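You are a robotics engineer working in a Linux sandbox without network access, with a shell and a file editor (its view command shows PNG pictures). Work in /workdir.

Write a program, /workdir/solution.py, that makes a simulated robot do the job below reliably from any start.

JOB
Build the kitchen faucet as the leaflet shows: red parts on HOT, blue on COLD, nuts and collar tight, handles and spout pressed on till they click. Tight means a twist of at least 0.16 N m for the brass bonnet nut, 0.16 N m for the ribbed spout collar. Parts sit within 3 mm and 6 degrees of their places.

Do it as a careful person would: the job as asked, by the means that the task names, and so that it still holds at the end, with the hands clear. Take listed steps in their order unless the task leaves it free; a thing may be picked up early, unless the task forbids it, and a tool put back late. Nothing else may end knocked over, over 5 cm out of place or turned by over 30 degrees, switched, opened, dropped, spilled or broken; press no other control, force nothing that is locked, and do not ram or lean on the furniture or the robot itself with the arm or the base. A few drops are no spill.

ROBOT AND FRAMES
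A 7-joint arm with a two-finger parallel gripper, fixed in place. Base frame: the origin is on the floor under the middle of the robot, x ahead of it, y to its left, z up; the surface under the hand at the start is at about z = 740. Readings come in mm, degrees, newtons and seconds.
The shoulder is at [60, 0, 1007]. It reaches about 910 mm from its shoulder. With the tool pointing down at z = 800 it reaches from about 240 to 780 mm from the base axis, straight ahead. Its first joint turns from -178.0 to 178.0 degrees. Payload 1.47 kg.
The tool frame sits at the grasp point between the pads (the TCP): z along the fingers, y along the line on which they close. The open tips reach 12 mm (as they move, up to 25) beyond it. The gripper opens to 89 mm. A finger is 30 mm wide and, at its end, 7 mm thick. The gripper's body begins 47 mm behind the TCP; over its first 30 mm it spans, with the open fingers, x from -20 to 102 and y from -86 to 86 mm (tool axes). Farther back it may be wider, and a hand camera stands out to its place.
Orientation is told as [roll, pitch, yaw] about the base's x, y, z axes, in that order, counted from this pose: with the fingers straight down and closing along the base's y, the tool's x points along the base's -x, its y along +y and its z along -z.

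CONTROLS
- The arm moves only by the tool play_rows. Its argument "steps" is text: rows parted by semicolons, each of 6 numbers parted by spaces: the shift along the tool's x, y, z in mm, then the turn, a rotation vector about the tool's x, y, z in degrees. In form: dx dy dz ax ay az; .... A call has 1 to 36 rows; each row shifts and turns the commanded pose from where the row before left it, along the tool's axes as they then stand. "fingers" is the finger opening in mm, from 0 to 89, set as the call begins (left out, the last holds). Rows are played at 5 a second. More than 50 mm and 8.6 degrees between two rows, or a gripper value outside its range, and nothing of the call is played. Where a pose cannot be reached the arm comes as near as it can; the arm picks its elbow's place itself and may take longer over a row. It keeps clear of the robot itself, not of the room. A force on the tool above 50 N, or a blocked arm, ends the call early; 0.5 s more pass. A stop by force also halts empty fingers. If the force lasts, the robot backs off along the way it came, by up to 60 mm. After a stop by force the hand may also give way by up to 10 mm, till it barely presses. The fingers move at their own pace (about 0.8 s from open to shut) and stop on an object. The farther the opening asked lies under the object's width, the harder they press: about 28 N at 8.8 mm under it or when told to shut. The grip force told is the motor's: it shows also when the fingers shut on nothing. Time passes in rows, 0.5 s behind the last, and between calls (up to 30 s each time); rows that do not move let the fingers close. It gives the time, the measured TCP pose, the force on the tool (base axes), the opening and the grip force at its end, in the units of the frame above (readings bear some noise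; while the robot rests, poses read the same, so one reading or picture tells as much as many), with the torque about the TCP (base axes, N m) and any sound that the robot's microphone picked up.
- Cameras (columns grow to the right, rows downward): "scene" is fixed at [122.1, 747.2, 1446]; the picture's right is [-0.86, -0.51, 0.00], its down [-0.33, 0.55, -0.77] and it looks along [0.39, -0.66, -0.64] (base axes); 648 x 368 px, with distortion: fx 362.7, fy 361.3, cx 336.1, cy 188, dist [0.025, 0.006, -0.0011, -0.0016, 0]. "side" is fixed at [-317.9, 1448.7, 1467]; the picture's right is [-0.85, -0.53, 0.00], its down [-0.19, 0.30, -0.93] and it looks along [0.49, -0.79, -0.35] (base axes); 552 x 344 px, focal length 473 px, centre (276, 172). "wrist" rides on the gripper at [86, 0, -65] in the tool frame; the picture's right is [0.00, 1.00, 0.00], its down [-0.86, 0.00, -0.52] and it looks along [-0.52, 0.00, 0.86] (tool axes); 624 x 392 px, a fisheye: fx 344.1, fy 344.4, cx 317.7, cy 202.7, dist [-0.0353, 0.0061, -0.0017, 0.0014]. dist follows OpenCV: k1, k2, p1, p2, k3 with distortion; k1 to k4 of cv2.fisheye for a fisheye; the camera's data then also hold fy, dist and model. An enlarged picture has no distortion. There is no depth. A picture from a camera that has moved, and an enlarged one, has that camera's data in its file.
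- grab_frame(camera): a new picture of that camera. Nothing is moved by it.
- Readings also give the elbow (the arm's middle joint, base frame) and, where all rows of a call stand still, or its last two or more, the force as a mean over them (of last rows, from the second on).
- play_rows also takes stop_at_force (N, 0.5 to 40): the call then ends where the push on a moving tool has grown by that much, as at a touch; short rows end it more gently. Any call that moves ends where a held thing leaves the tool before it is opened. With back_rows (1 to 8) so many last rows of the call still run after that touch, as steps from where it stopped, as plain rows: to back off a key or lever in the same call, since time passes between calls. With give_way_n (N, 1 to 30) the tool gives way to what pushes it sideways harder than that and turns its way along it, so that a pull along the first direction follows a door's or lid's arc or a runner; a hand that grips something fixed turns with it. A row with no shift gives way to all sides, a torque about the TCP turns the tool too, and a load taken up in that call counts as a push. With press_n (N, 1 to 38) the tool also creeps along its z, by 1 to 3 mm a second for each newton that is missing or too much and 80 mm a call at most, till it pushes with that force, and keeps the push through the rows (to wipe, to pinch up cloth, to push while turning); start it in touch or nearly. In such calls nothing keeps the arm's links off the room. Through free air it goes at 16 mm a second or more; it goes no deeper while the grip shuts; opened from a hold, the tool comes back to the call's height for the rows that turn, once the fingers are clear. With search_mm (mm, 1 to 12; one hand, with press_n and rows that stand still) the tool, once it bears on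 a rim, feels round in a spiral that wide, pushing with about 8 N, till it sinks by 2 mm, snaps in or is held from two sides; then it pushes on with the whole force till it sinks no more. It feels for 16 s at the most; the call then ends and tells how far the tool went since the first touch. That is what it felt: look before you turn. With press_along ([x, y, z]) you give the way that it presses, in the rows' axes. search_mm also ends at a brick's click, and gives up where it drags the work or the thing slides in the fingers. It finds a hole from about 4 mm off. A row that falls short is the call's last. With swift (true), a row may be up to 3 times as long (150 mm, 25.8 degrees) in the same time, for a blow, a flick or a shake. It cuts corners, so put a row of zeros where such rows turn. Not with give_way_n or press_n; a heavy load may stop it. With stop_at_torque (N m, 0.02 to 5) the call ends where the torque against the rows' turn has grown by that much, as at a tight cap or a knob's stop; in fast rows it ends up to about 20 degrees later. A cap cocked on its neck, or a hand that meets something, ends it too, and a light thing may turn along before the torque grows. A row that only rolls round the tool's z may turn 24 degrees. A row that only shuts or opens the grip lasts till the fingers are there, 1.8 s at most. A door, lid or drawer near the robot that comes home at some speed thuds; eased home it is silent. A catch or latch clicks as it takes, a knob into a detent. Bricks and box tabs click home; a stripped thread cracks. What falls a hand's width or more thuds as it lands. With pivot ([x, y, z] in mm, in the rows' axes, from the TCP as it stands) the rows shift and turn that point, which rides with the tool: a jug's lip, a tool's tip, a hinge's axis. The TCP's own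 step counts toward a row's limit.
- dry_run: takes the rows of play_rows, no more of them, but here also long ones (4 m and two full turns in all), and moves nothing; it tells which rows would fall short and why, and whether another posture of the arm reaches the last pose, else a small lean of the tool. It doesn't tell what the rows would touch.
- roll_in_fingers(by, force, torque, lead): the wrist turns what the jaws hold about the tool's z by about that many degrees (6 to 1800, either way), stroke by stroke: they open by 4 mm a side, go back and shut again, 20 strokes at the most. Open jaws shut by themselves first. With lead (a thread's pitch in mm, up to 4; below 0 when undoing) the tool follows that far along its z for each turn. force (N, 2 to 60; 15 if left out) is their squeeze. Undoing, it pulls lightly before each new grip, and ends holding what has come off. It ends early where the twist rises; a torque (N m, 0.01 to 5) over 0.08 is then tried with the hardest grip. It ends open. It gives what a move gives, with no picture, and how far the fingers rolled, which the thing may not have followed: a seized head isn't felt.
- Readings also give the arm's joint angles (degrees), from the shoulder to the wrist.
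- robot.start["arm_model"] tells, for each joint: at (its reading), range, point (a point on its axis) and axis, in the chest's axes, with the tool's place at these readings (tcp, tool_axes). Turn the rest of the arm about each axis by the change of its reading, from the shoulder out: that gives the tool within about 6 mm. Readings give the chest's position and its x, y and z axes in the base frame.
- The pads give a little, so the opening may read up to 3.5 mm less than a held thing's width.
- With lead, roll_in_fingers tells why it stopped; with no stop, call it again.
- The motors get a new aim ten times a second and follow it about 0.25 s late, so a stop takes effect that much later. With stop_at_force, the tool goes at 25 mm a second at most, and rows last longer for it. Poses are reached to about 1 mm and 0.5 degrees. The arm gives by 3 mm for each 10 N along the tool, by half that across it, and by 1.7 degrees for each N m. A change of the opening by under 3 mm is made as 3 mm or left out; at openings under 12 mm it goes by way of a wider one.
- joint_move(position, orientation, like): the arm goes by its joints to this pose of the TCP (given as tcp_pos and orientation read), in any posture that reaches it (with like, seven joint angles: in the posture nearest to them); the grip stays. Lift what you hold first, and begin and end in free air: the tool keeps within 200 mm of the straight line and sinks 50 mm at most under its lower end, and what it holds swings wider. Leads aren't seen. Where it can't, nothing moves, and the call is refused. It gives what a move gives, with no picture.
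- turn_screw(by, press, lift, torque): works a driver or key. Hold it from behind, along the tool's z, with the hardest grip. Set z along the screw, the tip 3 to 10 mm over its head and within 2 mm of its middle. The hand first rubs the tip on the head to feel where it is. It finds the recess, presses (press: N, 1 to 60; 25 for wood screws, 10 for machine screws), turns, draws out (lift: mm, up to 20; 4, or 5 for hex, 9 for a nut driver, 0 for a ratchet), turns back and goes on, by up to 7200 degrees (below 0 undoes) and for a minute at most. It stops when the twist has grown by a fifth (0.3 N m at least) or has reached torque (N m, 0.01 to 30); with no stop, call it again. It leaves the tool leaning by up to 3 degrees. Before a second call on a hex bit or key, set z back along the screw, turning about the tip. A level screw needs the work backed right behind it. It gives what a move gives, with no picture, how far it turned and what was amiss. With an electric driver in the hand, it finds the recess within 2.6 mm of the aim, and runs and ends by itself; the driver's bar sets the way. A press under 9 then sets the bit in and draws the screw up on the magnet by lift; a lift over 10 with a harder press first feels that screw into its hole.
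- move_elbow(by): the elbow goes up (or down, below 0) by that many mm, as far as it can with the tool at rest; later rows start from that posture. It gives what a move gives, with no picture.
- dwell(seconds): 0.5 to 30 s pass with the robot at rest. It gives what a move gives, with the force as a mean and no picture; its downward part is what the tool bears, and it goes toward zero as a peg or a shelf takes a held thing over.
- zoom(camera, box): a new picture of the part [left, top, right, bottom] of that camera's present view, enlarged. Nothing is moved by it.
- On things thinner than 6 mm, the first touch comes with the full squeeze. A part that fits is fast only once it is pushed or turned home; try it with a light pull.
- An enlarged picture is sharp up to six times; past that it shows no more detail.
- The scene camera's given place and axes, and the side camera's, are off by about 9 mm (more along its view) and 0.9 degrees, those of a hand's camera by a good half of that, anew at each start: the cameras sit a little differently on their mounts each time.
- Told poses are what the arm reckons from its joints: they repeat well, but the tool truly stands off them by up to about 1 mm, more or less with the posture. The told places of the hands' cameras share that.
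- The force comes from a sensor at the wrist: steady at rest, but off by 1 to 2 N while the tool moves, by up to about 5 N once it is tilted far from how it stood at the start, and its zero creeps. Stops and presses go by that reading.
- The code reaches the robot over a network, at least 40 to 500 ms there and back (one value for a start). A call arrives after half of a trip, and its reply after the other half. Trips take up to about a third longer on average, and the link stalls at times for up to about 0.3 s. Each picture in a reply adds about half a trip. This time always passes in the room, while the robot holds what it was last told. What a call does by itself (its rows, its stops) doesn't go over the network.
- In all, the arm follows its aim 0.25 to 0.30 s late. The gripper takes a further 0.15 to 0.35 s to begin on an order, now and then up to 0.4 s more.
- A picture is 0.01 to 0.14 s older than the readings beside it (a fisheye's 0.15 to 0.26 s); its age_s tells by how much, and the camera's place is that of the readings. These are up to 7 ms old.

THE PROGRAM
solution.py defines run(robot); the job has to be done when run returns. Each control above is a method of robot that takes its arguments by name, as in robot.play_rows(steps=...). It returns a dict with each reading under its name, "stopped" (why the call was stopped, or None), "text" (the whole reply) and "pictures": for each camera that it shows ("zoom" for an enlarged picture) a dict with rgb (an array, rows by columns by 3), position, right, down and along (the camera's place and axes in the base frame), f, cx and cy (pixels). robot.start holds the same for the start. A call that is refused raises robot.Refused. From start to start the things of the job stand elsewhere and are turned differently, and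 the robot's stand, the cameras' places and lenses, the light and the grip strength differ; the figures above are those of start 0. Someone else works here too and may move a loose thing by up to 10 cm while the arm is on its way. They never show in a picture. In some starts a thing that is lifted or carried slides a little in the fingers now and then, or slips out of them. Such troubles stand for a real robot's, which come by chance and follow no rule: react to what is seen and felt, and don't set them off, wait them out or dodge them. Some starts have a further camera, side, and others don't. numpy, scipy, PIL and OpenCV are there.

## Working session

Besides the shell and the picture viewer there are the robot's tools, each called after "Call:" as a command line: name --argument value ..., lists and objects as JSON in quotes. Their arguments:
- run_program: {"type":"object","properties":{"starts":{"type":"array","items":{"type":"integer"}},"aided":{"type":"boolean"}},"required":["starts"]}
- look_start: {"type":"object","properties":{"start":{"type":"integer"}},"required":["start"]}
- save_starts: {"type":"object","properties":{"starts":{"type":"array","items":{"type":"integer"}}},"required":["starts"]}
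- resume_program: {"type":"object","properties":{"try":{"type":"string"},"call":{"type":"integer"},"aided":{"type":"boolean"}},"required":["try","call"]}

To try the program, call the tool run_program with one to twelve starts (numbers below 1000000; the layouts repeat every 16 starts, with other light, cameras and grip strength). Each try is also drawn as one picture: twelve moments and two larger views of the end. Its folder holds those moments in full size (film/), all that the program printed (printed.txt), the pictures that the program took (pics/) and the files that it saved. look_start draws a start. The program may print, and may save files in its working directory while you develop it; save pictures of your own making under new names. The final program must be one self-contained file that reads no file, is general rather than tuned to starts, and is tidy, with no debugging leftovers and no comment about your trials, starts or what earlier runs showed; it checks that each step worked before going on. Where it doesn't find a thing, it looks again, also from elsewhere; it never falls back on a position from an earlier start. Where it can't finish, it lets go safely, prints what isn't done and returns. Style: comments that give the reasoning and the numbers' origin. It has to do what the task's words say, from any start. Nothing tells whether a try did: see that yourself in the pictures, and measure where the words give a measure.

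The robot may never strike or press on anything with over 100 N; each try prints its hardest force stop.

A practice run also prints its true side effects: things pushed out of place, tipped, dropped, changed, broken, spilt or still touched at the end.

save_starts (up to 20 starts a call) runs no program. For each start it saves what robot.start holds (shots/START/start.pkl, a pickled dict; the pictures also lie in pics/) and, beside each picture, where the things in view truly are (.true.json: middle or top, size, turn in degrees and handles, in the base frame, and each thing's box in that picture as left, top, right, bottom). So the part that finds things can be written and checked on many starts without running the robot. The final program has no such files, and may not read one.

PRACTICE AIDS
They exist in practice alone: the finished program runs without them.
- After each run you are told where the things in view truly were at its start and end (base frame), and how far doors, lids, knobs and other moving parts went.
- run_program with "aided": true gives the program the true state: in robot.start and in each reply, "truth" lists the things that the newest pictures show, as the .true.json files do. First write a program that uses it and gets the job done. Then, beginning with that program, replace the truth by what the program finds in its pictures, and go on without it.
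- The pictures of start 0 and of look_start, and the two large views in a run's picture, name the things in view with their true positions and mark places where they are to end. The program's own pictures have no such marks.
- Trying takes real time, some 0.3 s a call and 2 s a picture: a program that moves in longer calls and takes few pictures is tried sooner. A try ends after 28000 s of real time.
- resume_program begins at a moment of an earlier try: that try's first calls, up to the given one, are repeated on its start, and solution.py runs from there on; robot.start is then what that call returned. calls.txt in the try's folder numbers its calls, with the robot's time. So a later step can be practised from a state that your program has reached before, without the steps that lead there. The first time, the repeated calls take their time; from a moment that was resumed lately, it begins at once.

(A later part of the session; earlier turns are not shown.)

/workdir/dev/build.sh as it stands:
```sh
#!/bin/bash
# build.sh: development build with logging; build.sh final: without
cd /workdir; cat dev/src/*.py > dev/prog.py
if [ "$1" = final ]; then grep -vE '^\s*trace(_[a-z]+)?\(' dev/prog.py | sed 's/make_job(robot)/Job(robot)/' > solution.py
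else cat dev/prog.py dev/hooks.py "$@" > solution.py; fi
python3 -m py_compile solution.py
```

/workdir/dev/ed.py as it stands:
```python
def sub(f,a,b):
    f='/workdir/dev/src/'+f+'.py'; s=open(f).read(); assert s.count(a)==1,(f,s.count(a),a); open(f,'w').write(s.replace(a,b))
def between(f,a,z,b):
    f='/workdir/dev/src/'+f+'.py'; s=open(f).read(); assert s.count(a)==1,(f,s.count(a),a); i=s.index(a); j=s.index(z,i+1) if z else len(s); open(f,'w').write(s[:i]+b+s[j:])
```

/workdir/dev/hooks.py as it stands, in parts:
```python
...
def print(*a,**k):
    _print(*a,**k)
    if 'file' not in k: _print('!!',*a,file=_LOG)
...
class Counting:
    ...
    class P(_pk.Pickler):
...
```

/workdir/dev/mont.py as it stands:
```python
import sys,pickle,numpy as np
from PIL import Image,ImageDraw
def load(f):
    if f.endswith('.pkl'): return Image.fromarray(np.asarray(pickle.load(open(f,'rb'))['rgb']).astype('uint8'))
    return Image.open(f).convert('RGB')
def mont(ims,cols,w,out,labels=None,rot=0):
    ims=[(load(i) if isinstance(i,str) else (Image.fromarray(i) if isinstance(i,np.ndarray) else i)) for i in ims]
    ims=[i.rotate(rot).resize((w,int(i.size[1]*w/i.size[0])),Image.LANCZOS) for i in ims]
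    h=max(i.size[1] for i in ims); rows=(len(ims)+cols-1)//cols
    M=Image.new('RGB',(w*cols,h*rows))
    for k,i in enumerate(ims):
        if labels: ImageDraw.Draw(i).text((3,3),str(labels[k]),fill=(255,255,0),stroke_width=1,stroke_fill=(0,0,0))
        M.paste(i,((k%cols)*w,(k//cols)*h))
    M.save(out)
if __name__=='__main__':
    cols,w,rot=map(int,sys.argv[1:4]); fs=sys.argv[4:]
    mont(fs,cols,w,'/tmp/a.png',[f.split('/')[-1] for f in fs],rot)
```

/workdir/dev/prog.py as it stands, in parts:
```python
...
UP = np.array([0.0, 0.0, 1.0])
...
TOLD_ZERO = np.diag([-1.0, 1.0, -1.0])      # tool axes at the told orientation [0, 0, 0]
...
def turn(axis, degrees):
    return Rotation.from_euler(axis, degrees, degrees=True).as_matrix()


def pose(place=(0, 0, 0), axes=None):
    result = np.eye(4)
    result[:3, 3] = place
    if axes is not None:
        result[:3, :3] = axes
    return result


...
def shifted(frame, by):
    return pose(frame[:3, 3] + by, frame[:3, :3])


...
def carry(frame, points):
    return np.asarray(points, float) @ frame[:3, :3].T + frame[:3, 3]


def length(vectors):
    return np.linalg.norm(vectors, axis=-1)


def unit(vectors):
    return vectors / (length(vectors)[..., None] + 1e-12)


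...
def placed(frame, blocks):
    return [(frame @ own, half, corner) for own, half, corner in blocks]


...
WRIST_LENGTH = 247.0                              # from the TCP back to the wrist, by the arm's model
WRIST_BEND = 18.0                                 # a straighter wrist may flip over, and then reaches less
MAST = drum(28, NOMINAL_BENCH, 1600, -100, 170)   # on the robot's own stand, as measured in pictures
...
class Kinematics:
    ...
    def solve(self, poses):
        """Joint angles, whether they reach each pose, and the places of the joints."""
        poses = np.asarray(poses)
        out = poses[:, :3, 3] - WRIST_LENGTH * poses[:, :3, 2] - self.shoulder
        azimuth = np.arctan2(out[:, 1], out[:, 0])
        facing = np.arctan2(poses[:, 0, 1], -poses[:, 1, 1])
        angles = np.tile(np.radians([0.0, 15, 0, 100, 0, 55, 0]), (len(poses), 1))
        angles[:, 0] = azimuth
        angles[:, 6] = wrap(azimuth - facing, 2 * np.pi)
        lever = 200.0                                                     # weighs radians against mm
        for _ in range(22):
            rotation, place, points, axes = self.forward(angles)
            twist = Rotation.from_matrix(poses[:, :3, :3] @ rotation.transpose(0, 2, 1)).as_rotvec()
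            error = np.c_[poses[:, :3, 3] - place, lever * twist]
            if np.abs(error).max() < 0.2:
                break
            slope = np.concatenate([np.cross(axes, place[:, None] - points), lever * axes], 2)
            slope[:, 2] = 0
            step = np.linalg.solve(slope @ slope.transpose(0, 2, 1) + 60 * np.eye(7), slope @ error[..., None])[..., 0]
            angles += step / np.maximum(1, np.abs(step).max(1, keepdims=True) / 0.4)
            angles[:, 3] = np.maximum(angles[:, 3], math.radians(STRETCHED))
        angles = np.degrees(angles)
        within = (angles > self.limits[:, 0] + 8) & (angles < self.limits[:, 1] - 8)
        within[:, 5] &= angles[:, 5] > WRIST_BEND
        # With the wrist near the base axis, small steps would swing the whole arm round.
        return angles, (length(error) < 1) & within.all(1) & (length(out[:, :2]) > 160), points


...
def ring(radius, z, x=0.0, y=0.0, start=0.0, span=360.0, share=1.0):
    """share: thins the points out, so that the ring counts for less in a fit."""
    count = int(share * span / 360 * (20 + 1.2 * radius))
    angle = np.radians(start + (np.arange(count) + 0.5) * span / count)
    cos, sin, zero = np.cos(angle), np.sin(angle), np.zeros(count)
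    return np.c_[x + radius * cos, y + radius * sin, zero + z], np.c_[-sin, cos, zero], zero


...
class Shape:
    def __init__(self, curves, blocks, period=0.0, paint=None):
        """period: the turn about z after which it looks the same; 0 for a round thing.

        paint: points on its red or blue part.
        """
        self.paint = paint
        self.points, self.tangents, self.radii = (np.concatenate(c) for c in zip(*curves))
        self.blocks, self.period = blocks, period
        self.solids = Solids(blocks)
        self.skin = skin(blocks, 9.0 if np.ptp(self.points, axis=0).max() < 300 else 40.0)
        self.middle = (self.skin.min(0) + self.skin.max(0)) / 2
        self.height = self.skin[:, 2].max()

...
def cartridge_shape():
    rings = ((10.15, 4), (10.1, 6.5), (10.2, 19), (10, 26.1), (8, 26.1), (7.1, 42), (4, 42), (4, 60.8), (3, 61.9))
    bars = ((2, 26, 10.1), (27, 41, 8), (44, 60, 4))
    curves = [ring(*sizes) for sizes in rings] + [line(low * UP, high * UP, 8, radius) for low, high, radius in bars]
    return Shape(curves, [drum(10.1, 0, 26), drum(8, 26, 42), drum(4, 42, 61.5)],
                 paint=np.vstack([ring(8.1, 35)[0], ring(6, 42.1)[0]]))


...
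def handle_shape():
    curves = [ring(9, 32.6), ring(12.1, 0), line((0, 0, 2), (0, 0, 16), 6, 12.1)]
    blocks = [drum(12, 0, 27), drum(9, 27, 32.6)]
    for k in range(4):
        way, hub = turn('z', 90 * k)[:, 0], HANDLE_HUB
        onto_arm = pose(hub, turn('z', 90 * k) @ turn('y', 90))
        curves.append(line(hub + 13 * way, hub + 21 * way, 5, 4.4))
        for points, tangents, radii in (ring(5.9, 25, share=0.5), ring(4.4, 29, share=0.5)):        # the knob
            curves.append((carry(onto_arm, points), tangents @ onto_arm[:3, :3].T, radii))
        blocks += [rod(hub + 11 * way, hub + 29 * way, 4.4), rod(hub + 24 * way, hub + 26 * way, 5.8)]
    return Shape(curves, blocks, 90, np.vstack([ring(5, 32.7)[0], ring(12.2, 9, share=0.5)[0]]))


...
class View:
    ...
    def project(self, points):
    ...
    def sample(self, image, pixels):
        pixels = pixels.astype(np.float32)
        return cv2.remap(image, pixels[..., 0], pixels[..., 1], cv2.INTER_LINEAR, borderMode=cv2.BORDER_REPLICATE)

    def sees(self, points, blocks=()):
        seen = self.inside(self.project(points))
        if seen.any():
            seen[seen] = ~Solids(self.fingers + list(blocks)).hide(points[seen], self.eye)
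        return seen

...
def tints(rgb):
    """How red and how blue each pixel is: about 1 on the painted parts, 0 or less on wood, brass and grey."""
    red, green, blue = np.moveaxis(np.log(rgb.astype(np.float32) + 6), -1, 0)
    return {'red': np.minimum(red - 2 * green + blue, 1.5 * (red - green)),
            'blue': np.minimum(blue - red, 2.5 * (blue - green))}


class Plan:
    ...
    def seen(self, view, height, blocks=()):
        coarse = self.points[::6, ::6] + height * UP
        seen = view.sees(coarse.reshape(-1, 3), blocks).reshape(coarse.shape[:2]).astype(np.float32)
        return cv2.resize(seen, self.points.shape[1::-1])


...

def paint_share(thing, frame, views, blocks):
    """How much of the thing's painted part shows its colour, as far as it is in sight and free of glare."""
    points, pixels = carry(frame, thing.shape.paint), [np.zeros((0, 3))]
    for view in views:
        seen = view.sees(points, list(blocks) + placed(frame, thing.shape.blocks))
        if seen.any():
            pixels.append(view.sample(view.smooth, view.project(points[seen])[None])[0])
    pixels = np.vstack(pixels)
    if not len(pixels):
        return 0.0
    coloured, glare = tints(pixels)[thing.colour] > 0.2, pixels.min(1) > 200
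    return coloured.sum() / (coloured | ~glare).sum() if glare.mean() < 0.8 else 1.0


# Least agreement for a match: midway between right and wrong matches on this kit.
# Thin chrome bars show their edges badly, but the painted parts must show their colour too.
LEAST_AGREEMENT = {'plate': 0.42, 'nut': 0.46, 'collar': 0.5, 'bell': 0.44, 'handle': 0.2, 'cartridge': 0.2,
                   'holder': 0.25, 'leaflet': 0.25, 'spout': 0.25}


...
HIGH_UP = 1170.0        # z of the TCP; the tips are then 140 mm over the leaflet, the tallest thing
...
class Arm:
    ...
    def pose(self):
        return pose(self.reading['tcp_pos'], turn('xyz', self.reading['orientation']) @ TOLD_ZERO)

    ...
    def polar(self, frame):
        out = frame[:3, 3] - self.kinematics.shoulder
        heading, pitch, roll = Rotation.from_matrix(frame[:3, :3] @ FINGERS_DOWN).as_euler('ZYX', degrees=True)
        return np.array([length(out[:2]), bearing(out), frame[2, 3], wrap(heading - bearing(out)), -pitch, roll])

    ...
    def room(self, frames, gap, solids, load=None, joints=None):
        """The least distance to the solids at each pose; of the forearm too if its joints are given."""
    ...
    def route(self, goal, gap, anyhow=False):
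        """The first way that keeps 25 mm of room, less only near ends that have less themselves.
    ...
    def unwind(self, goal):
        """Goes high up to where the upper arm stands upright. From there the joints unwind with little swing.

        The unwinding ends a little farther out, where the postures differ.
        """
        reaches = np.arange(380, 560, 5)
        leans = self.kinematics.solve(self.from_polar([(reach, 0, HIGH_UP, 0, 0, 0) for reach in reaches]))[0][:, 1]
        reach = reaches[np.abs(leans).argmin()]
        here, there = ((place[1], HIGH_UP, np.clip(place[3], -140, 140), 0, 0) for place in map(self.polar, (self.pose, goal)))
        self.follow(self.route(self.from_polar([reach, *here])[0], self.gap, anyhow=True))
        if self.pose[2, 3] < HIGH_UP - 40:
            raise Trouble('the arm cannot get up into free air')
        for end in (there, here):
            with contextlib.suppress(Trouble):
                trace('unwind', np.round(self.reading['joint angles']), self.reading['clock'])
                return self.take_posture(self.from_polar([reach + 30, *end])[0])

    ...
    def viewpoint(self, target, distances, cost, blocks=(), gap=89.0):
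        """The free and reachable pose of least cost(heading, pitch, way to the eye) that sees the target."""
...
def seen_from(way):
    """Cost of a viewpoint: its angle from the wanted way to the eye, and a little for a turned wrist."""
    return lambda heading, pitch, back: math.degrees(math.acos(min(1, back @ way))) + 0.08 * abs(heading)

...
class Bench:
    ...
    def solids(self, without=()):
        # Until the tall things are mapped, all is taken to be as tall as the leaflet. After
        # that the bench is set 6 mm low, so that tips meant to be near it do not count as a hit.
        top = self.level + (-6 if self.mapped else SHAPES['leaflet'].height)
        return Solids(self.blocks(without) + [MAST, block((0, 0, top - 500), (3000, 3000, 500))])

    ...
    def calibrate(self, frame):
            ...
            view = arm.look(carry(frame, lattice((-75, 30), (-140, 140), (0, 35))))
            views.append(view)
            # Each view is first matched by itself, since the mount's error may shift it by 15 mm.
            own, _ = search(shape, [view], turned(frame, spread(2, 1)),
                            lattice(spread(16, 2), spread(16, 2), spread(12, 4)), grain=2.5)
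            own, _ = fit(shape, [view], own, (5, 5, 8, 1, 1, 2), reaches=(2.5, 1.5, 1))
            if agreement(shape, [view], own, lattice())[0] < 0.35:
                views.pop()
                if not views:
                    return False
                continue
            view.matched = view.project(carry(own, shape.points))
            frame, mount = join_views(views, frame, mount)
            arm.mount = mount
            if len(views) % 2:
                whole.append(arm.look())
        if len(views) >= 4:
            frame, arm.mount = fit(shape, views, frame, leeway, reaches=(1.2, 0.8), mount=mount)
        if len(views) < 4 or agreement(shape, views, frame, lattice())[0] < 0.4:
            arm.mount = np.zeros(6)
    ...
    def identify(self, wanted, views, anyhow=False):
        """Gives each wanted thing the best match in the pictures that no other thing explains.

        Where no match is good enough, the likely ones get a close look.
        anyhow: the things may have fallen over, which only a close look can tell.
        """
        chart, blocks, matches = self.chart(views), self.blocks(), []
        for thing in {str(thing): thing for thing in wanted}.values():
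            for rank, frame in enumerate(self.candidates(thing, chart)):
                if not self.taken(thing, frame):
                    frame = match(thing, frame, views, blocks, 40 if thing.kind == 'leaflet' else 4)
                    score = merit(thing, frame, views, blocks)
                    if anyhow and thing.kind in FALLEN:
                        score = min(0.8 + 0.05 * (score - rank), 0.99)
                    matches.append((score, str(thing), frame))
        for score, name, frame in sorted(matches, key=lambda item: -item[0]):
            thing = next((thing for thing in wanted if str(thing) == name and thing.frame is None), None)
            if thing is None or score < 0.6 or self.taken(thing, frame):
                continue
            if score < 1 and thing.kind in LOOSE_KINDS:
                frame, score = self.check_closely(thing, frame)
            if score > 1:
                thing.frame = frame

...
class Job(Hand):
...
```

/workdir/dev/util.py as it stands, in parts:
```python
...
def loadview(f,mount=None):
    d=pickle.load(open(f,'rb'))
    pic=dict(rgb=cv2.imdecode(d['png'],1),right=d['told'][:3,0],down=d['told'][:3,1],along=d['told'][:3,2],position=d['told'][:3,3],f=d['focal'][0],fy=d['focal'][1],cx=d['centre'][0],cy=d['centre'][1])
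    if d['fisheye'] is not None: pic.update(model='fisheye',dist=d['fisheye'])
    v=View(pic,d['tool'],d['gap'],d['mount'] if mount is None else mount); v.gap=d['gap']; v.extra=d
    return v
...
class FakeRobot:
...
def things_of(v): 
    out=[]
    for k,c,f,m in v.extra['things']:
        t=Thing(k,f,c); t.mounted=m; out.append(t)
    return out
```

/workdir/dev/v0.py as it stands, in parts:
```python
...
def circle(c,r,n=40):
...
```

Call:
run_program --starts '[17,20,28,41,2,5]' --aided true

```text
start 17: the program crashed; ended at 634 s after 431 calls; force stops 0; side effects: none; picture: runs/035_start17/film.png
truly, at the start (base frame, mm): chrome deck plate middle [307.0, 155.0, 746.0], turned -95.0 degrees; chrome bell cover middle [347.0, 407.0, 758.0], turned -123.0 degrees; blue valve cartridge middle [353.0, -57.0, 771.0], turned -41.0 degrees; chrome bell cover middle [579.0, 471.0, 758.0], turned -77.0 degrees; brass bonnet nut middle [273.0, 456.0, 747.0], turned 19.0 degrees; brass bonnet nut middle [583.0, 334.0, 747.0], turned 41.0 degrees; red cross handle middle [357.0, -187.0, 756.0], turned -145.0 degrees; blue cross handle middle [452.0, -189.0, 756.0], turned 180.0 degrees; ribbed spout collar middle [511.0, 406.0, 755.0], turned -100.0 degrees; gooseneck spout middle [510.0, -172.0, 847.0], turned 0.0 degrees
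truly, at the end (base frame, mm): chrome deck plate middle [307.0, 155.0, 746.0], turned -95.0 degrees; red valve cartridge middle [335.0, 326.0, 771.0], turned 23.0 degrees; chrome bell cover middle [347.0, 407.0, 758.0], turned -123.0 degrees; blue valve cartridge middle [606.0, -167.0, 771.0], turned -51.0 degrees; chrome bell cover middle [579.0, 471.0, 758.0], turned -77.0 degrees; brass bonnet nut middle [273.0, 456.0, 747.0], turned 19.0 degrees; brass bonnet nut middle [583.0, 334.0, 747.0], turned 41.0 degrees; red cross handle middle [396.0, -199.0, 756.0], turned 45.0 degrees; blue cross handle middle [426.0, 446.0, 756.0], turned -135.0 degrees; ribbed spout collar middle [511.0, 406.0, 755.0], turned -100.0 degrees; gooseneck spout middle [510.0, -172.0, 847.0], turned 0.0 degrees; faucet leaflet middle [737.0, 53.0, 873.0], turned -83.0 degrees
red cartridge dropped 0 35 -> lean 90.0 [-1.  0.  0.] 10.1 off 38
   now lean 0.0
blue cartridge dropped 30 15 -> lean 0.0 [0. 0. 1.] -0.0 off 2
red handle dropped 0 35 -> lean 0.0 [0. 0. 1.] -0.0 off 21
blue handle dropped 55 15 -> lean 60.3 [-0.61  0.61  0.5 ] 10.4 off 30
   now lean 0.0
red handle dropped 50 40 -> lean 60.3 [-0.61  0.61  0.5 ] 10.4 off 39
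Traceback (most recent call last):
  File "solution.py", line 2287, in run
    job.seek(); print('   now lean',round(lean_of(part.frame),1))
    ~~~~~~~~^^
  File "solution.py", line 1363, in seek
    self.identify([thing for thing in self.lost() if thing.kind != 'spout'], views, anyhow=True)
    ~~~~~~~~~~~~~^^^^^^^^^^^^^^^^^^^^^^^^^^^^^^^^^^^^^^^^^^^^^^^^^^^^^^^^^^^^^^^^^^^^^^^^^^^^^^^
  File "solution.py", line 1387, in identify
    for rank, frame in enumerate(self.candidates(thing, chart)):
                                 ~~~~~~~~~~~~~~~^^^^^^^^^^^^^^
  File "solution.py", line 1428, in candidates
    return chart.by_colour(thing.colour, round(thing.shape.paint[0, 2]), 5)
           ~~~~~~~~~~~~~~~^^^^^^^^^^^^^^^^^^^^^^^^^^^^^^^^^^^^^^^^^^^^^^^^^
  File "solution.py", line 767, in by_colour
    tint = self.layer(height)[..., 2 if colour == 'red' else 3]
           ~~~~~~~~~~^^^^^^^^
  File "solution.py", line 741, in layer
    self.layers[height] = (total / weights).astype(np.float32)
                          ^^^^^^^^^^^^^^^^^^^^^^^^
AttributeError: 'float' object has no attribute 'astype'

start 20: the program ran to its end; ended at 620 s after 351 calls; force stops 0; side effects: none; picture: runs/035_start20/film.png
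truly, at the start (base frame, mm): chrome deck plate middle [192.0, 367.0, 746.0], turned -22.0 degrees; red valve cartridge middle [514.0, 415.0, 771.0], turned -47.0 degrees; chrome bell cover middle [58.0, 486.0, 758.0], turned -18.0 degrees; blue valve cartridge middle [364.0, 273.0, 771.0], turned 60.0 degrees; chrome bell cover middle [117.0, 655.0, 758.0], turned -55.0 degrees; brass bonnet nut middle [205.0, 734.0, 747.0], turned 37.0 degrees; brass bonnet nut middle [316.0, 572.0, 747.0], turned -49.0 degrees; red cross handle middle [293.0, 201.0, 756.0], turned 87.0 degrees; blue cross handle middle [467.0, 179.0, 756.0], turned 83.0 degrees; ribbed spout collar middle [42.0, 575.0, 755.0], turned 128.0 degrees; gooseneck spout middle [517.0, 275.0, 847.0], turned 45.0 degrees
truly, at the end (base frame, mm): chrome deck plate middle [192.0, 367.0, 746.0], turned -22.0 degrees; red valve cartridge middle [593.0, 329.0, 771.0], turned -59.0 degrees; chrome bell cover middle [58.0, 486.0, 758.0], turned -18.0 degrees; blue valve cartridge middle [393.0, 110.0, 771.0], turned 31.0 degrees; chrome bell cover middle [117.0, 655.0, 758.0], turned -55.0 degrees; brass bonnet nut middle [205.0, 734.0, 747.0], turned 37.0 degrees; brass bonnet nut middle [316.0, 572.0, 747.0], turned -49.0 degrees; red cross handle middle [-43.0, 640.0, 761.0], turned -132.0 degrees; blue cross handle middle [467.0, 179.0, 756.0], turned 83.0 degrees; ribbed spout collar middle [42.0, 575.0, 755.0], turned 128.0 degrees; gooseneck spout middle [517.0, 275.0, 847.0], turned 45.0 degrees
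red cartridge dropped 0 35 -> lean 0.0 [0. 0. 1.] 0.0 off 18
blue cartridge dropped 30 15 -> lean 90.0 [-1.  0.  0.] 10.1 off 29
   now lean 0.0
red handle not found: red handle

start 28: the program crashed; ended at 572 s after 319 calls; force stops 0; side effects: none; picture: runs/035_start28/film.png
truly, at the start (base frame, mm): chrome deck plate middle [315.0, 346.0, 746.0], turned 139.0 degrees; red valve cartridge middle [657.0, 455.0, 771.0], turned -115.0 degrees; chrome bell cover middle [111.0, 565.0, 758.0], turned -169.0 degrees; blue valve cartridge middle [385.0, 191.0, 771.0], turned -179.0 degrees; chrome bell cover middle [216.0, 743.0, 758.0], turned 107.0 degrees; brass bonnet nut middle [163.0, 472.0, 747.0], turned 128.0 degrees; brass bonnet nut middle [174.0, 632.0, 747.0], turned -139.0 degrees; red cross handle middle [449.0, 162.0, 756.0], turned -60.0 degrees; blue cross handle middle [541.0, 228.0, 756.0], turned -52.0 degrees; ribbed spout collar middle [54.0, 617.0, 755.0], turned -81.0 degrees; gooseneck spout middle [588.0, 275.0, 847.0], turned 45.0 degrees
truly, at the end (base frame, mm): chrome deck plate middle [315.0, 346.0, 746.0], turned 139.0 degrees; red valve cartridge middle [611.0, 316.0, 750.0], turned -36.0 degrees; chrome bell cover middle [111.0, 565.0, 758.0], turned -169.0 degrees; blue valve cartridge middle [336.0, 217.0, 771.0], turned 174.0 degrees; chrome bell cover middle [216.0, 743.0, 758.0], turned 107.0 degrees; brass bonnet nut middle [163.0, 472.0, 747.0], turned 128.0 degrees; brass bonnet nut middle [174.0, 632.0, 747.0], turned -139.0 degrees; red cross handle middle [82.0, 471.0, 756.0], turned -90.0 degrees; blue cross handle middle [517.0, 163.0, 756.0], turned 180.0 degrees; ribbed spout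 collar middle [54.0, 617.0, 755.0], turned -81.0 degrees; gooseneck spout middle [588.0, 275.0, 847.0], turned 45.0 degrees
red cartridge dropped 0 35 -> lean 90.0 [-1.  0.  0.] 10.1 off 51
   no grip for the red cartridge
   now lean 90.0
   no grip for the red cartridge
   now lean 90.0
   no grip for the red cartridge
   now lean 90.0
blue cartridge dropped 30 15 -> lean 0.0 [0. 0. 1.] -0.0 off 1
red handle dropped 0 35 -> lean 0.0 [0. 0. 1.] -0.0 off 1
blue handle dropped 55 15 -> lean 60.3 [-0.61  0.61  0.5 ] 10.4 off 20
blue handle the arm cannot get up into free air
Traceback (most recent call last):
  File "solution.py", line 2291, in run
    job.stand_clear()
    ~~~~~~~~~~~~~~~^^
  File "solution.py", line 2178, in stand_clear
    arm.travel(arm.from_polar([400, arm.polar(arm.pose)[1], 1130, 0, 0, 0])[0], 89)
    ~~~~~~~~~~^^^^^^^^^^^^^^^^^^^^^^^^^^^^^^^^^^^^^^^^^^^^^^^^^^^^^^^^^^^^^^^^^^^^^
  File "solution.py", line 1074, in travel
    self.unwind(goal)
    ~~~~~~~~~~~^^^^^^
  File "solution.py", line 1123, in unwind
    raise Trouble('the arm cannot get up into free air')
<run_path>.Trouble: the arm cannot get up into free air

start 41: the program ran to its end; ended at 614 s after 341 calls; force stops 0; side effects: none; picture: runs/035_start41/film.png
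truly, at the start (base frame, mm): chrome deck plate middle [283.0, 378.0, 746.0], turned -35.0 degrees; red valve cartridge middle [331.0, 217.0, 771.0], turned -160.0 degrees; chrome bell cover middle [200.0, 617.0, 758.0], turned 134.0 degrees; blue valve cartridge middle [452.0, 107.0, 771.0], turned -156.0 degrees; chrome bell cover middle [151.0, 691.0, 758.0], turned -1.0 degrees; brass bonnet nut middle [143.0, 582.0, 747.0], turned -38.0 degrees; brass bonnet nut middle [484.0, 477.0, 747.0], turned -169.0 degrees; red cross handle middle [497.0, 160.0, 756.0], turned -81.0 degrees; blue cross handle middle [644.0, 330.0, 756.0], turned 6.0 degrees; ribbed spout collar middle [315.0, 632.0, 755.0], turned -108.0 degrees; gooseneck spout middle [588.0, 274.0, 847.0], turned 45.0 degrees; faucet leaflet middle [502.0, 685.0, 873.0], turned -47.0 degrees
truly, at the end (base frame, mm): chrome deck plate middle [283.0, 378.0, 746.0], turned -35.0 degrees; red valve cartridge middle [50.0, 566.0, 771.0], turned -119.0 degrees; chrome bell cover middle [200.0, 617.0, 758.0], turned 134.0 degrees; blue valve cartridge middle [92.0, 630.0, 771.0], turned -63.0 degrees; chrome bell cover middle [151.0, 691.0, 758.0], turned -1.0 degrees; brass bonnet nut middle [143.0, 582.0, 747.0], turned -38.0 degrees; brass bonnet nut middle [484.0, 477.0, 747.0], turned -169.0 degrees; red cross handle middle [310.0, 212.0, 758.0], turned -71.0 degrees; blue cross handle middle [131.0, 470.0, 758.0], turned 96.0 degrees; ribbed spout collar middle [315.0, 632.0, 755.0], turned -108.0 degrees; gooseneck spout middle [588.0, 274.0, 847.0], turned 45.0 degrees
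red cartridge dropped 0 35 -> lean 0.0 [0. 0. 1.] 0.0 off 1
blue cartridge dropped 30 15 -> lean 0.0 [0. 0. 1.] 0.0 off 1
red handle dropped 0 35 -> lean 60.3 [-0.61  0.61  0.5 ] 10.4 off 22
   no grip for the red handle
   now lean 60.3
   no grip for the red handle
   now lean 60.3
   no grip for the red handle
   now lean 60.3
blue handle dropped 55 15 -> lean 60.3 [-0.61  0.61  0.5 ] 10.4 off 38
   the blue handle is not where it was
   now lean 60.3
   the blue handle is not where it was
   now lean 60.3
   the blue handle is not where it was
   now lean 60.3
red handle there is no room to take the red handle

start 2: the program ran to its end; ended at 1360 s after 743 calls; force stops 0; side effects: none; picture: runs/035_start2/film.png
truly, at the start (base frame, mm): chrome deck plate middle [241.0, 280.0, 746.0], turned 131.0 degrees; red valve cartridge middle [501.0, 350.0, 771.0], turned 39.0 degrees; chrome bell cover middle [173.0, 750.0, 758.0], turned 157.0 degrees; blue valve cartridge middle [298.0, 335.0, 771.0], turned -17.0 degrees; chrome bell cover middle [7.0, 466.0, 758.0], turned -99.0 degrees; brass bonnet nut middle [330.0, 534.0, 747.0], turned -121.0 degrees; brass bonnet nut middle [116.0, 605.0, 747.0], turned -79.0 degrees; red cross handle middle [485.0, 143.0, 756.0], turned 164.0 degrees; blue cross handle middle [601.0, 381.0, 756.0], turned 127.0 degrees; ribbed spout collar middle [123.0, 453.0, 755.0], turned -129.0 degrees; gooseneck spout middle [553.0, 239.0, 847.0], turned 45.0 degrees
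truly, at the end (base frame, mm): chrome deck plate middle [241.0, 280.0, 746.0], turned 131.0 degrees; red valve cartridge middle [195.0, 648.0, 771.0], turned 89.0 degrees; chrome bell cover middle [173.0, 750.0, 758.0], turned 157.0 degrees; blue valve cartridge middle [-18.0, 542.0, 771.0], turned 63.0 degrees; chrome bell cover middle [7.0, 466.0, 758.0], turned -99.0 degrees; brass bonnet nut middle [330.0, 534.0, 747.0], turned -121.0 degrees; brass bonnet nut middle [116.0, 606.0, 747.0], turned -79.0 degrees; red cross handle middle [50.0, 547.0, 758.0], turned -82.0 degrees; blue cross handle middle [439.0, 87.0, 756.0], turned 89.0 degrees; ribbed spout collar middle [123.0, 453.0, 755.0], turned -129.0 degrees; gooseneck spout middle [553.0, 239.0, 847.0], turned 45.0 degrees
red cartridge dropped 0 35 -> lean 0.0 [0. 0. 1.] 0.0 off 1
blue cartridge dropped 30 15 -> lean 90.0 [-1.  0.  0.] 10.1 off 36
   now lean 0.0
red handle dropped 0 35 -> lean 60.3 [-0.61  0.61  0.5 ] 10.4 off 32
   the red handle does not keep its place
   now lean 60.3
   the red handle does not keep its place
   now lean 60.3
   the red handle does not keep its place
   now lean 60.3
blue handle dropped 55 15 -> lean 60.3 [-0.61  0.61  0.5 ] 10.4 off 35
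   now lean 0.0
red handle the red handle does not keep its place

start 5: the program ran to its end; ended at 202 s after 97 calls; force stops 0; side effects: none; picture: runs/035_start5/film.png
truly, at the start (base frame, mm): chrome deck plate middle [215.0, 293.0, 746.0], turned 133.0 degrees; red valve cartridge middle [409.0, 233.0, 771.0], turned 27.0 degrees; chrome bell cover middle [270.0, 669.0, 758.0], turned -164.0 degrees; blue valve cartridge middle [277.0, 361.0, 771.0], turned 104.0 degrees; chrome bell cover middle [167.0, 479.0, 758.0], turned -39.0 degrees; brass bonnet nut middle [62.0, 492.0, 747.0], turned 146.0 degrees; brass bonnet nut middle [104.0, 429.0, 747.0], turned -41.0 degrees; red cross handle middle [446.0, 38.0, 756.0], turned -21.0 degrees; blue cross handle middle [588.0, 104.0, 756.0], turned 122.0 degrees; ribbed spout collar middle [111.0, 528.0, 755.0], turned 127.0 degrees; gooseneck spout middle [624.0, 169.0, 847.0], turned 45.0 degrees; steel panel cover middle [-23.0, 638.0, 764.0], turned -45.0 degrees
truly, at the end (base frame, mm): chrome deck plate middle [215.0, 293.0, 746.0], turned 133.0 degrees; red valve cartridge middle [381.0, 196.0, 750.0], turned -33.0 degrees; chrome bell cover middle [270.0, 669.0, 758.0], turned -164.0 degrees; blue valve cartridge middle [277.0, 361.0, 771.0], turned 104.0 degrees; chrome bell cover middle [167.0, 479.0, 758.0], turned -39.0 degrees; brass bonnet nut middle [62.0, 492.0, 747.0], turned 146.0 degrees; brass bonnet nut middle [104.0, 429.0, 747.0], turned -41.0 degrees; red cross handle middle [446.0, 38.0, 756.0], turned -21.0 degrees; blue cross handle middle [588.0, 104.0, 756.0], turned 122.0 degrees; ribbed spout collar middle [111.0, 528.0, 755.0], turned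 127.0 degrees; gooseneck spout middle [624.0, 169.0, 847.0], turned 45.0 degrees
red cartridge the red cartridge slipped out of the fingers
```

```bash
cd /workdir && for s in 17 20 28 41 2 5; do echo "=== $s"; grep -v '^      p' runs/035_start$s/log.txt | cut -c1-200 | tail -n 22; done
```

```text
=== 17
grip red handle 1.4 (0, 45, 59, 0)
grip red handle 1.4 (0, 45, 59, 0)
   rests [0.37 0.13 0.17]
close red handle 76 1.61 [ 0.21 -0.12  0.  ] 0.1
   rests [0.5  0.15 0.19]
close red handle 77 1.99 [0.22 0.18 0.  ] 0.0
  in hand red handle 78 2.15 [0.7  0.61] [ 1.03  0.01 -0.15] [-0.   -0.47  0.  ]
  in hand red handle 79 1.98 [0.69 0.6 ] [0.04 0.04 0.11] [-0.    0.15 -0.  ]
      q [ 44 -24   0 150   0  23   1] [ 44  -8 -44  -3 -42   8  30] 112
   rests [0.16 0.45 0.21]
checked red handle 82 [402.79 340.22] 60 1.89
!! red handle dropped 50 40 -> lean 60.3 [-0.61  0.61  0.5 ] 10.4 off 39
moving aside red handle
grip red handle 39.1 (50, 45, 59, 20)
   rests [0.12 0.6  0.12]
close red handle 84 2.56 [0.31 0.14 0.2 ] 0.0
   rests [0.1  0.51 0.13]
close red handle 85 2.19 [ 0.12 -0.28  0.5 ] 0.2
  in hand red handle 86 2.23 [0.72 0.63] [-1.   -0.13  1.02] [ 0.    0.25 -0.  ]
      q [ -6 -17   0 149 -60  61 122] [ 38  -4 -35  -1  -7  10   5] 61
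      q [ -8   8   0 149 -79  51 150] [ 42   3 -42   0   4  -7  -2] 37
  in hand red handle 87 2.24 [0.67 0.58] [0.09 0.14 0.11] [-0.   -0.23  0.  ]
=== 20
unwind [ 99.  13. -94.  82.  13.  98. -91.] 491.6
      q [ 52  24   0  71 -15  85  93] [-137  -66  108   -1   40    3  -23] 114
      q [ 52  23   0  77 -15  80  94] [-154  -50  144    0   16   -1   -9] 48
      q [46  0  0 83  0 97 86] [-138    0  138    0    0    0    0] 1
unwind [-92.   0. 138.  83.   0.  97.  86.] 508.2
      q [ 67  33   0  63  13  76 -64] [-22   4  37   0 -23   0  11] 51
   rests [0.13 0.09 0.14]
checked red handle 73 [609.39 330.15] 0 0.0
      q [104   7   0 107  25  43 -51] [-56   6  61   1 -17  -3  11] 51
      q [100   1   0  69  14  95 -39] [-60   1  62   0  -2   0   1] 6
      q [ 95 -15   0 119 -26  98 130] [-56  -9  46   1  13  -6 -15] 95
      q [103 -27   0 134 -26  88 122] [-40  -6  32   1  14  -6 -15] 100
      q [ 14  20   0  91  44  42 -68] [ 128  -58 -112    2  -57   -8   34] 132
      q [ 15  22   0  95  50  36 -75] [ 141  -51 -133    3  -33  -10   19] 79
      q [ 21   0   0  83   0  97 -34] [ 125   -1 -125    0    0    0    0] 1
unwind [ 146.   -0. -125.   83.   -0.   97.  -34.] 581.9
      q [  83  -28    0  146  -14   53 -122] [-31  -4  28   0  19  -1 -16] 82
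   rests [0.14 0.09 0.18]
checked red handle 80 [609.22 330.36] 0 0.0
!! red handle not found: red handle
    seek < run
  ## at failure 614.1 [563.8, 312.5, 958.0] [0.2, 30.2, -148.1] F [-0.3, 0.5, -0.2] M [-0.08, -0.03, -0.05] gap 88.7 
=== 28
grip blue handle 35.2 (60, 45, 59, 18)
      q [ 16   1   0 137   0  42 151] [-73   3  74   0  -5   0   4] 17
   rests [0.19 0.61 0.05]
close blue handle 68 2.15 [ 0.12 -0.43  0.69] 0.0
   rests [0.16 0.57 0.15]
close blue handle 69 2.69 [ 0.11 -0.09  0.25] 0.2
  in hand blue handle 70 2.2 [0.73 0.63] [-0.82 -0.13  0.8 ] [ 0.    0.66 -0.  ]
      q [ 15   0   0 137   1  44 149] [-60   0  60   0   1   0  -1] 4
      q [   9   -8    0  158  125   39 -153] [-131  -44  115   -4 -175 -133  183] 273
      q [   9   15    0  145  134   45 -164] [-161  -61  150   -2 -179 -122  177] 158
  in hand blue handle 71 2.33 [0.77 0.67] [-0.04  0.2   0.11] [ 0.   -0.09  0.  ]
      q [ 11 -42   0 152  65  32 -80] [-161   63  144  -19 -188  -70  169] 118
  ## play_rows 565.2 [455.1, 146.0, 1100.5] [-0.6, 47.8, -157.3] F [0.2, 0.6, -0.1] M [-0.06, 0.02, -0.03] gap 88.8 ['out of reach, approached as far as the arm can: row 4 (row 4: joint 3, 5 at its en
      q [ 20 -43   0 153   7  22  -9] [-177   65  175  -33 -182  -56  180] 108
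  ## play_rows 566.6 [467.9, 148.5, 1123.4] [-1.4, 31.4, -157.1] F [0.1, 0.7, -0.5] M [-0.08, -0.01, -0.03] gap 88.8 ['out of reach, approached as far as the arm can: row 3 (row 3: joint 3, 5 at its e
      q [ 18 -32   0 133   5  48  -7] [-175   37  174  -36 -181 -106  180] 139
!! blue handle the arm cannot get up into free air
    unwind < travel < go_to_see < tour < seek < run
  ## at failure 566.6 [467.9, 148.5, 1123.4] [-1.4, 31.4, -157.1] F [0.1, 0.7, -0.5] M [-0.08, -0.01, -0.03] gap 88.8 ['out of reach, approached as far as the arm can: row 3 (row 3: joint 3, 5 at its 
      q [ 20 -15   0 106   0  89  -1] [-169   -3  164  -38 -175 -183  176] 165
  ## play_rows 570.9 [435.8, 134.2, 1128.8] [0.1, 0.4, -159.6] F [0.1, 0.4, -0.1] M [-0.06, 0.01, 0.0] gap 88.8 ['out of reach, approached as far as the arm can: row 1 (row 1: joint 5, 6, 7 at its end
      q [ 20 -15   0 106   0  89  -1] [-169   -3  164  -38 -175 -183  176] 166
=== 41
      q [ 89 -19   0 143 -32  36  61] [-34  -4  32   1  21  -5 -16] 66
      q [ 88 -15   0 146 -36  30  65] [-36  -4  36   2  22  -5 -16] 59
   rests [0.16 0.62 0.25]
checked blue handle 77 [118.43 475.12] 60 2.42
!!    now lean 60.3
moving aside blue handle
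grip blue handle -9.3 (-30, 45, 59, -12)
   rests [0.1  0.58 0.27]
close blue handle 79 2.24 [-0.09  0.03 -0.16] 0.1
   rests [0.13 0.55 0.2 ]
close blue handle 80 0.0 [-0.24  0.08 -0.4 ] 0.1
!!    the blue handle is not where it was
    reach_in < grasp < take < move_aside < run
  ## at failure 579.4 [141.6, 466.4, 850.0] [-0.2, 30.4, -20.2] F [-0.2, 1.3, 0.9] M [-0.17, -0.1, 0.09] gap 58.4 
      q [ 89 -19   0 143 -31  36  60] [-36  -5  35   1  24  -5 -18] 73
      q [ 88 -16   0 146 -37  30  66] [-37  -4  37   2  23  -5 -16] 62
   rests [0.16 0.61 0.24]
checked blue handle 83 [118.32 474.92] 60 2.43
!!    now lean 60.3
!! red handle there is no room to take the red handle
    make_room < run
  ## at failure 602.3 [117.4, 439.6, 957.0] [-0.3, 30.2, -97.5] F [-0.1, 0.2, 2.1] M [-0.17, 0.0, -0.03] gap 88.3 
=== 2
grip red handle 1.4 (-40, 45, 59, -2)
      q [ 99  29   0  97 -20  65 128] [-24   4  30  -1 -16   6   9] 58
   rests [0.06 0.55 0.17]
close red handle 192 0.0 [ 0.27  0.38 -0.13] 0.1
      q [ 97  -2   0 132 -36  30  64] [-36  -1  36   0   3  -1  -2] 9
      q [  98   11    0  110    0   59 -113] [-33   2  35   0  -8   0   6] 32
      q [ 92  -6   0 138  -1  18   0] [-37  -1  37   0  13   1  -9] 25
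   rests [0.17 0.53 0.17]
checked red handle 195 [ 63.53 542.66] 60 2.07
grip red handle 1.4 (-40, 45, 59, -2)
      q [ 99  29   0  97 -20  65 127] [-27   5  34  -1 -18   7  11] 67
   rests [0.08 0.58 0.19]
close red handle 197 0.0 [-0.11 -0.06 -0.06] 0.1
      q [ 97  -2   0 133 -37  29  65] [-37  -1  36   0   3  -1  -2] 8
      q [  98   11    0  110    0   60 -113] [-32   2  35   0  -8   1   6] 31
      q [ 92  -7   0 139   0  18   0] [-32  -1  32   0  11   0  -8] 21
   rests [0.15 0.53 0.14]
checked red handle 200 [ 63.34 542.69] 60 2.14
!! red handle the red handle does not keep its place
    approach < take < run
  ## at failure 1354.3 [41.8, 514.5, 957.6] [0.1, 30.1, -87.7] F [-0.2, -0.3, 0.8] M [-0.02, -0.01, -0.02] gap 88.8 
      q [ 92 -14   0 105   0  89   0] [-33  -2  27   0   8   1  -7] 41
=== 5
      q [  0 -32   0 127   0  63   0] [ 41  -6 -28  -1 -24   4  20] 114
      q [  11  -13    0  123   46   79 -107] [ 44  -5 -38   1 -10  -8   7] 58
      q [  34   13    0   87   11   91 -133] [ 28   2 -33   0   7   2  -5] 29
lens [-0.54 -0.64 -0.55 -0.3  -0.48 -0.65 -0.51 -0.5 ]
close calibration 8 [-0.11  0.04  0.  ] [-0.62 -0.85 -0.13 -0.25  0.13 -0.12] [ 0.04 -5.83  9.51 -0.57 -0.39 -0.4 ] [0.82]
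grip red cartridge 57.2 (10, 16, 30, np.float64(30.0))
grip red cartridge 57.2 (10, 16, 30, np.float64(30.0))
   rests [0.31 0.08]
close red cartridge 28 1.41 [-0.15  0.47  0.  ] 0.0
hidden red cartridge
  ## play_rows 199.0 [401.9, 219.9, 820.0] [0.0, 10.2, -120.3] F [0.4, 0.4, -0.3] M [-0.05, 0.05, -0.01] gap 4.8 ['stopped in row 2: the held thing left the tool; the commanded pose is now the measure
!! red cartridge the red cartridge slipped out of the fingers
    call < _call2 < play < straight < take < run
  ## at failure 199.0 [401.9, 219.9, 820.0] [0.0, 10.2, -120.3] F [0.4, 0.4, -0.3] M [-0.05, 0.05, -0.01] gap 4.8 ['stopped in row 2: the held thing left the tool; the commanded pose is now the measur
```

```bash
cd /workdir/dev && tail -n 6 ../runs/035_start17/calls.txt | cut -c1-220; cat > x.py <<'EOF'
from util import *
ims=[]
for f in ('../runs/035_start41/view080.pkl','../runs/035_start2/view192.pkl','../runs/035_start41/view079.pkl'):
    v=loadview(f); T=things_of(v)
    t=min((t for t in T if t.kind=='handle' and t.frame is not None and t.fallen),key=lambda t:length(t.middle-v.tool[:3,3]))
    im=v.rgb.copy(); P=carry(t.frame,t.shape.paint); seen=v.sees(P,t.blocks)
    for q in v.project(P[seen]): cv2.circle(im,(int(q[0]),int(q[1])),2,(0,255,0),-1)
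    print(t,seen.sum(),paint_share(t,t.frame,[v],[]))
    ims.append(cv2.resize(im,(400,400)))
cv2.imwrite('/tmp/a.png',np.hstack(ims)[...,::-1])
EOF
python3 x.py
```

```text
426 625.5 s play_rows
427 626.8 s play_rows
428 627.5 s play_rows
429 628.3 s play_rows
430 629.9 s play_rows
431 633.7 s play_rows
blue handle 35 0.14285714285714285
red handle 36 0.16666666666666666
blue handle 35 0.3142857142857143
```

View /tmp/a.png

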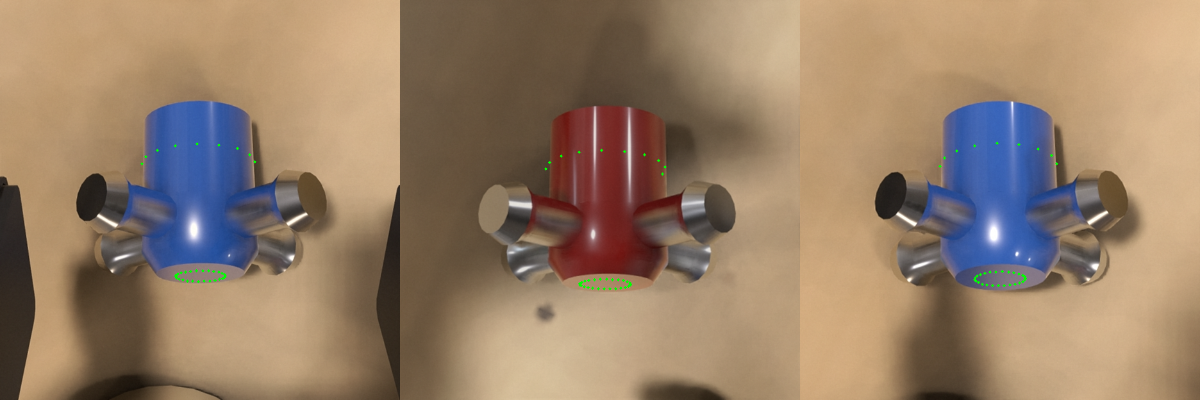

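```bash
cd /workdir/dev && cat > x.py <<'EOF'
from ed import *
between('45_finding',"def paint_share","# Least agreement",'''def paint_share(thing, frame, views, blocks):
    """How much of its best painted patch shows the thing's colour.

    The paint is glossy: a patch may mirror the bench, or a lamp. Such glare is left out.
    """
    shares = [0.0]
    for patch in thing.shape.paint:
        points, pixels = carry(frame, patch), np.zeros((0, 3))
        for view in views:
            seen = view.sees(points, list(blocks) + placed(frame, thing.shape.blocks))
            if seen.any():
                pixels = np.vstack([pixels, view.sample(view.smooth, view.project(points[seen])[None])[0]])
        if len(pixels) > 3:
            coloured, glare = tints(pixels)[thing.colour] > 0.2, pixels.min(1) > 200
            shares.append(coloured.sum() / (coloured | ~glare).sum() if glare.mean() < 0.8 else 1.0)
    return max(shares)


''')
sub('30_shapes',"paint: points on its red or blue part.","paint: patches of points on its red or blue part.")
sub('30_shapes',"paint=np.vstack([ring(8.1, 35)[0], ring(6, 42.1)[0]]))","paint=(ring(8.1, 35)[0], ring(6, 42.1)[0]))")
sub('30_shapes',"np.vstack([ring(5, 32.7)[0], ring(12.2, 9, share=0.5)[0]]))","(ring(5, 32.7)[0], ring(12.2, 9)[0]))")
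sub('60_bench',"round(thing.shape.paint[0, 2])","round(thing.shape.paint[0][0, 2])")
sub('60_bench',"""        chart, blocks, matches = self.chart(views), self.blocks(), []
""","""        if not views:
            return
        chart, blocks, matches = self.chart(views), self.blocks(), []
""")
sub('20_solids',"        within[:, 5] &= angles[:, 5] > WRIST_BEND\n","        within[:, 5] &= (angles[:, 5] > WRIST_BEND) & (np.abs(angles[:, 4]) < 85)\n")
sub('20_solids',"# a straighter wrist may flip over, and then reaches less","# a straighter or far twisted wrist may flip over, and then reaches less")
sub('50_motion',"if self.pose[2, 3] < HIGH_UP - 40:","if self.pose[2, 3] < HIGH_UP - 70:      # a move by the joints may sink by 50 mm")
EOF
python3 x.py && cd .. && dev/build.sh && cd dev && cat > x.py <<'EOF'
from util import *
def from_view(f,s):
    v=loadview(f); b=Job(FakeRobot(s%16)); b.things=things_of(v); b.deck=b.things[0]; b.level=b.deck.frame[2,3]-80; b.mapped=True; b.hot_side=1
    a=b.arm; a.reading=dict(a.reading); setpose(a,v.tool); return b,v
def setpose(a,T):
    a.reading['tcp_pos']=T[:3,3].tolist(); a.reading['orientation']=Rotation.from_matrix(T[:3,:3]@TOLD_ZERO).as_euler('xyz',degrees=True).tolist()
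if __name__=='__main__':
    for f in ('../runs/035_start41/view080.pkl','../runs/035_start2/view192.pkl'):
        v=loadview(f); t=min((t for t in things_of(v) if t.kind=='handle' and t.frame is not None and t.fallen),key=lambda t:length(t.middle-v.tool[:3,3])); print(paint_share(t,t.frame,[v],[]))
    b,v=from_view('../runs/035_start17/view087.pkl',17); a=b.arm
    T=shifted(v.tool,55*UP); setpose(a,T); a.reading['finger_gap']=59
    t=[t for t in b.things if str(t)=='red handle'][0]; t.frame=None
    print(a.polar(T),a.kinematics.solve([T])[:2])
    for way in (UP,b.deck.frame[:3,:3]@turn('z',180)@turn('y',35)@UP):
        try:
            g=a.viewpoint(np.array([396,-199,740.]),(300,350,400,460),seen_from(way)); print(a.polar(g)); print(len(a.route(g,89)))
        except Trouble as e: print(e)
EOF
cp x.py fv.py; python3 x.py
```

```text
0.55
0.6
[384.55 -29.47 850.4  -60.73  50.1    0.3 ] (array([[ -7.36,  -2.52,   0.  , 150.5 , -71.51,  53.32, 139.3 ]]), array([ True]))
[373.93 -25.89 940.64 -64.74  30.     0.  ]
4
[344.19 -49.91 895.91  79.28  60.    -0.  ]
no free way
```

```bash
cd /workdir/dev && cat > x.py <<'EOF'
from fv import *
b,v=from_view('../runs/035_start17/view087.pkl',17); a=b.arm
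t=[t for t in b.things if str(t)=='red handle'][0]; t.frame=None
S=shifted(v.tool,-23*UP)
for w in (UP,unit(UP-S[:3,2]),-S[:3,2]):
    T=shifted(S,80*w); setpose(a,T); a.reading['finger_gap']=59
    print(a.polar(T),a.kinematics.solve([T])[:2],a.room([T],59,b.solids()),a.room([T],89,b.solids()))
    for way in (UP,b.deck.frame[:3,:3]@turn('z',180)@turn('y',35)@UP):
        try:
            g=a.viewpoint(np.array([396,-199,756.]),(300,350,400,460),seen_from(way)); print('  ',a.polar(g),a.kinematics.solve([g])[0]); print('  ',len(a.route(g,89)))
        except Trouble as e: print('  ',e)
print(b.deck.frame, [(str(t),t.middle) for t in b.things if t.frame is not None and t.kind in('holder','spout','handle')])
EOF
python3 x.py
```

```text
[384.55 -29.47 852.4  -60.73  50.1    0.3 ] (array([[ -7.32,  -2.9 ,   0.  , 150.53, -71.25,  53.45, 138.9 ]]), array([ True])) [32.42] [17.41]
   [373.93 -25.89 956.64 -64.74  30.     0.  ] [[-10.82 -22.18   0.   145.13 -35.96  56.95  99.83]]
   4
   [344.19 -49.91 911.91  79.28  60.    -0.  ] [[ -82.79   -2.87    0.    143.23   54.55   79.84 -143.13]]
   no free way
[368.96 -24.89 844.87 -65.31  50.1    0.3 ] (array([[ -0.83,  -1.84,   0.  , 150.62, -67.33,  56.24, 141.69]]), array([ True])) [25.21] [18.96]
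   [373.93 -25.89 956.64 -64.74  30.     0.  ] [[-10.82 -22.18   0.   145.13 -35.96  56.95  99.83]]
   2
   [344.19 -49.91 911.91  79.28  60.    -0.  ] [[ -82.79   -2.87    0.    143.23   54.55   79.84 -143.13]]
   no free way
[358.17 -20.9  823.72 -69.3   50.1    0.3 ] (array([[  4.09,   2.39,   0.  , 149.85, -65.77,  57.09, 146.64]]), array([ True])) [15.55] [15.55]
   [373.93 -25.89 956.64 -64.74  30.     0.  ] [[-10.82 -22.18   0.   145.13 -35.96  56.95  99.83]]
   2
   [344.19 -49.91 911.91  79.28  60.    -0.  ] [[ -82.79   -2.87    0.    143.23   54.55   79.84 -143.13]]
   no free way
[[  1.     0.     0.   479.78]
 [ -0.     1.     0.   109.76]
 [  0.     0.     1.   820.33]
 [  0.     0.     0.     1.  ]] [('holder', array([ 432.07, -115.27,  757.33])), ('spout', array([ 509.44, -172.22,  845.08])), ('blue handle', array([425.78, 445.66, 756.63]))]
```

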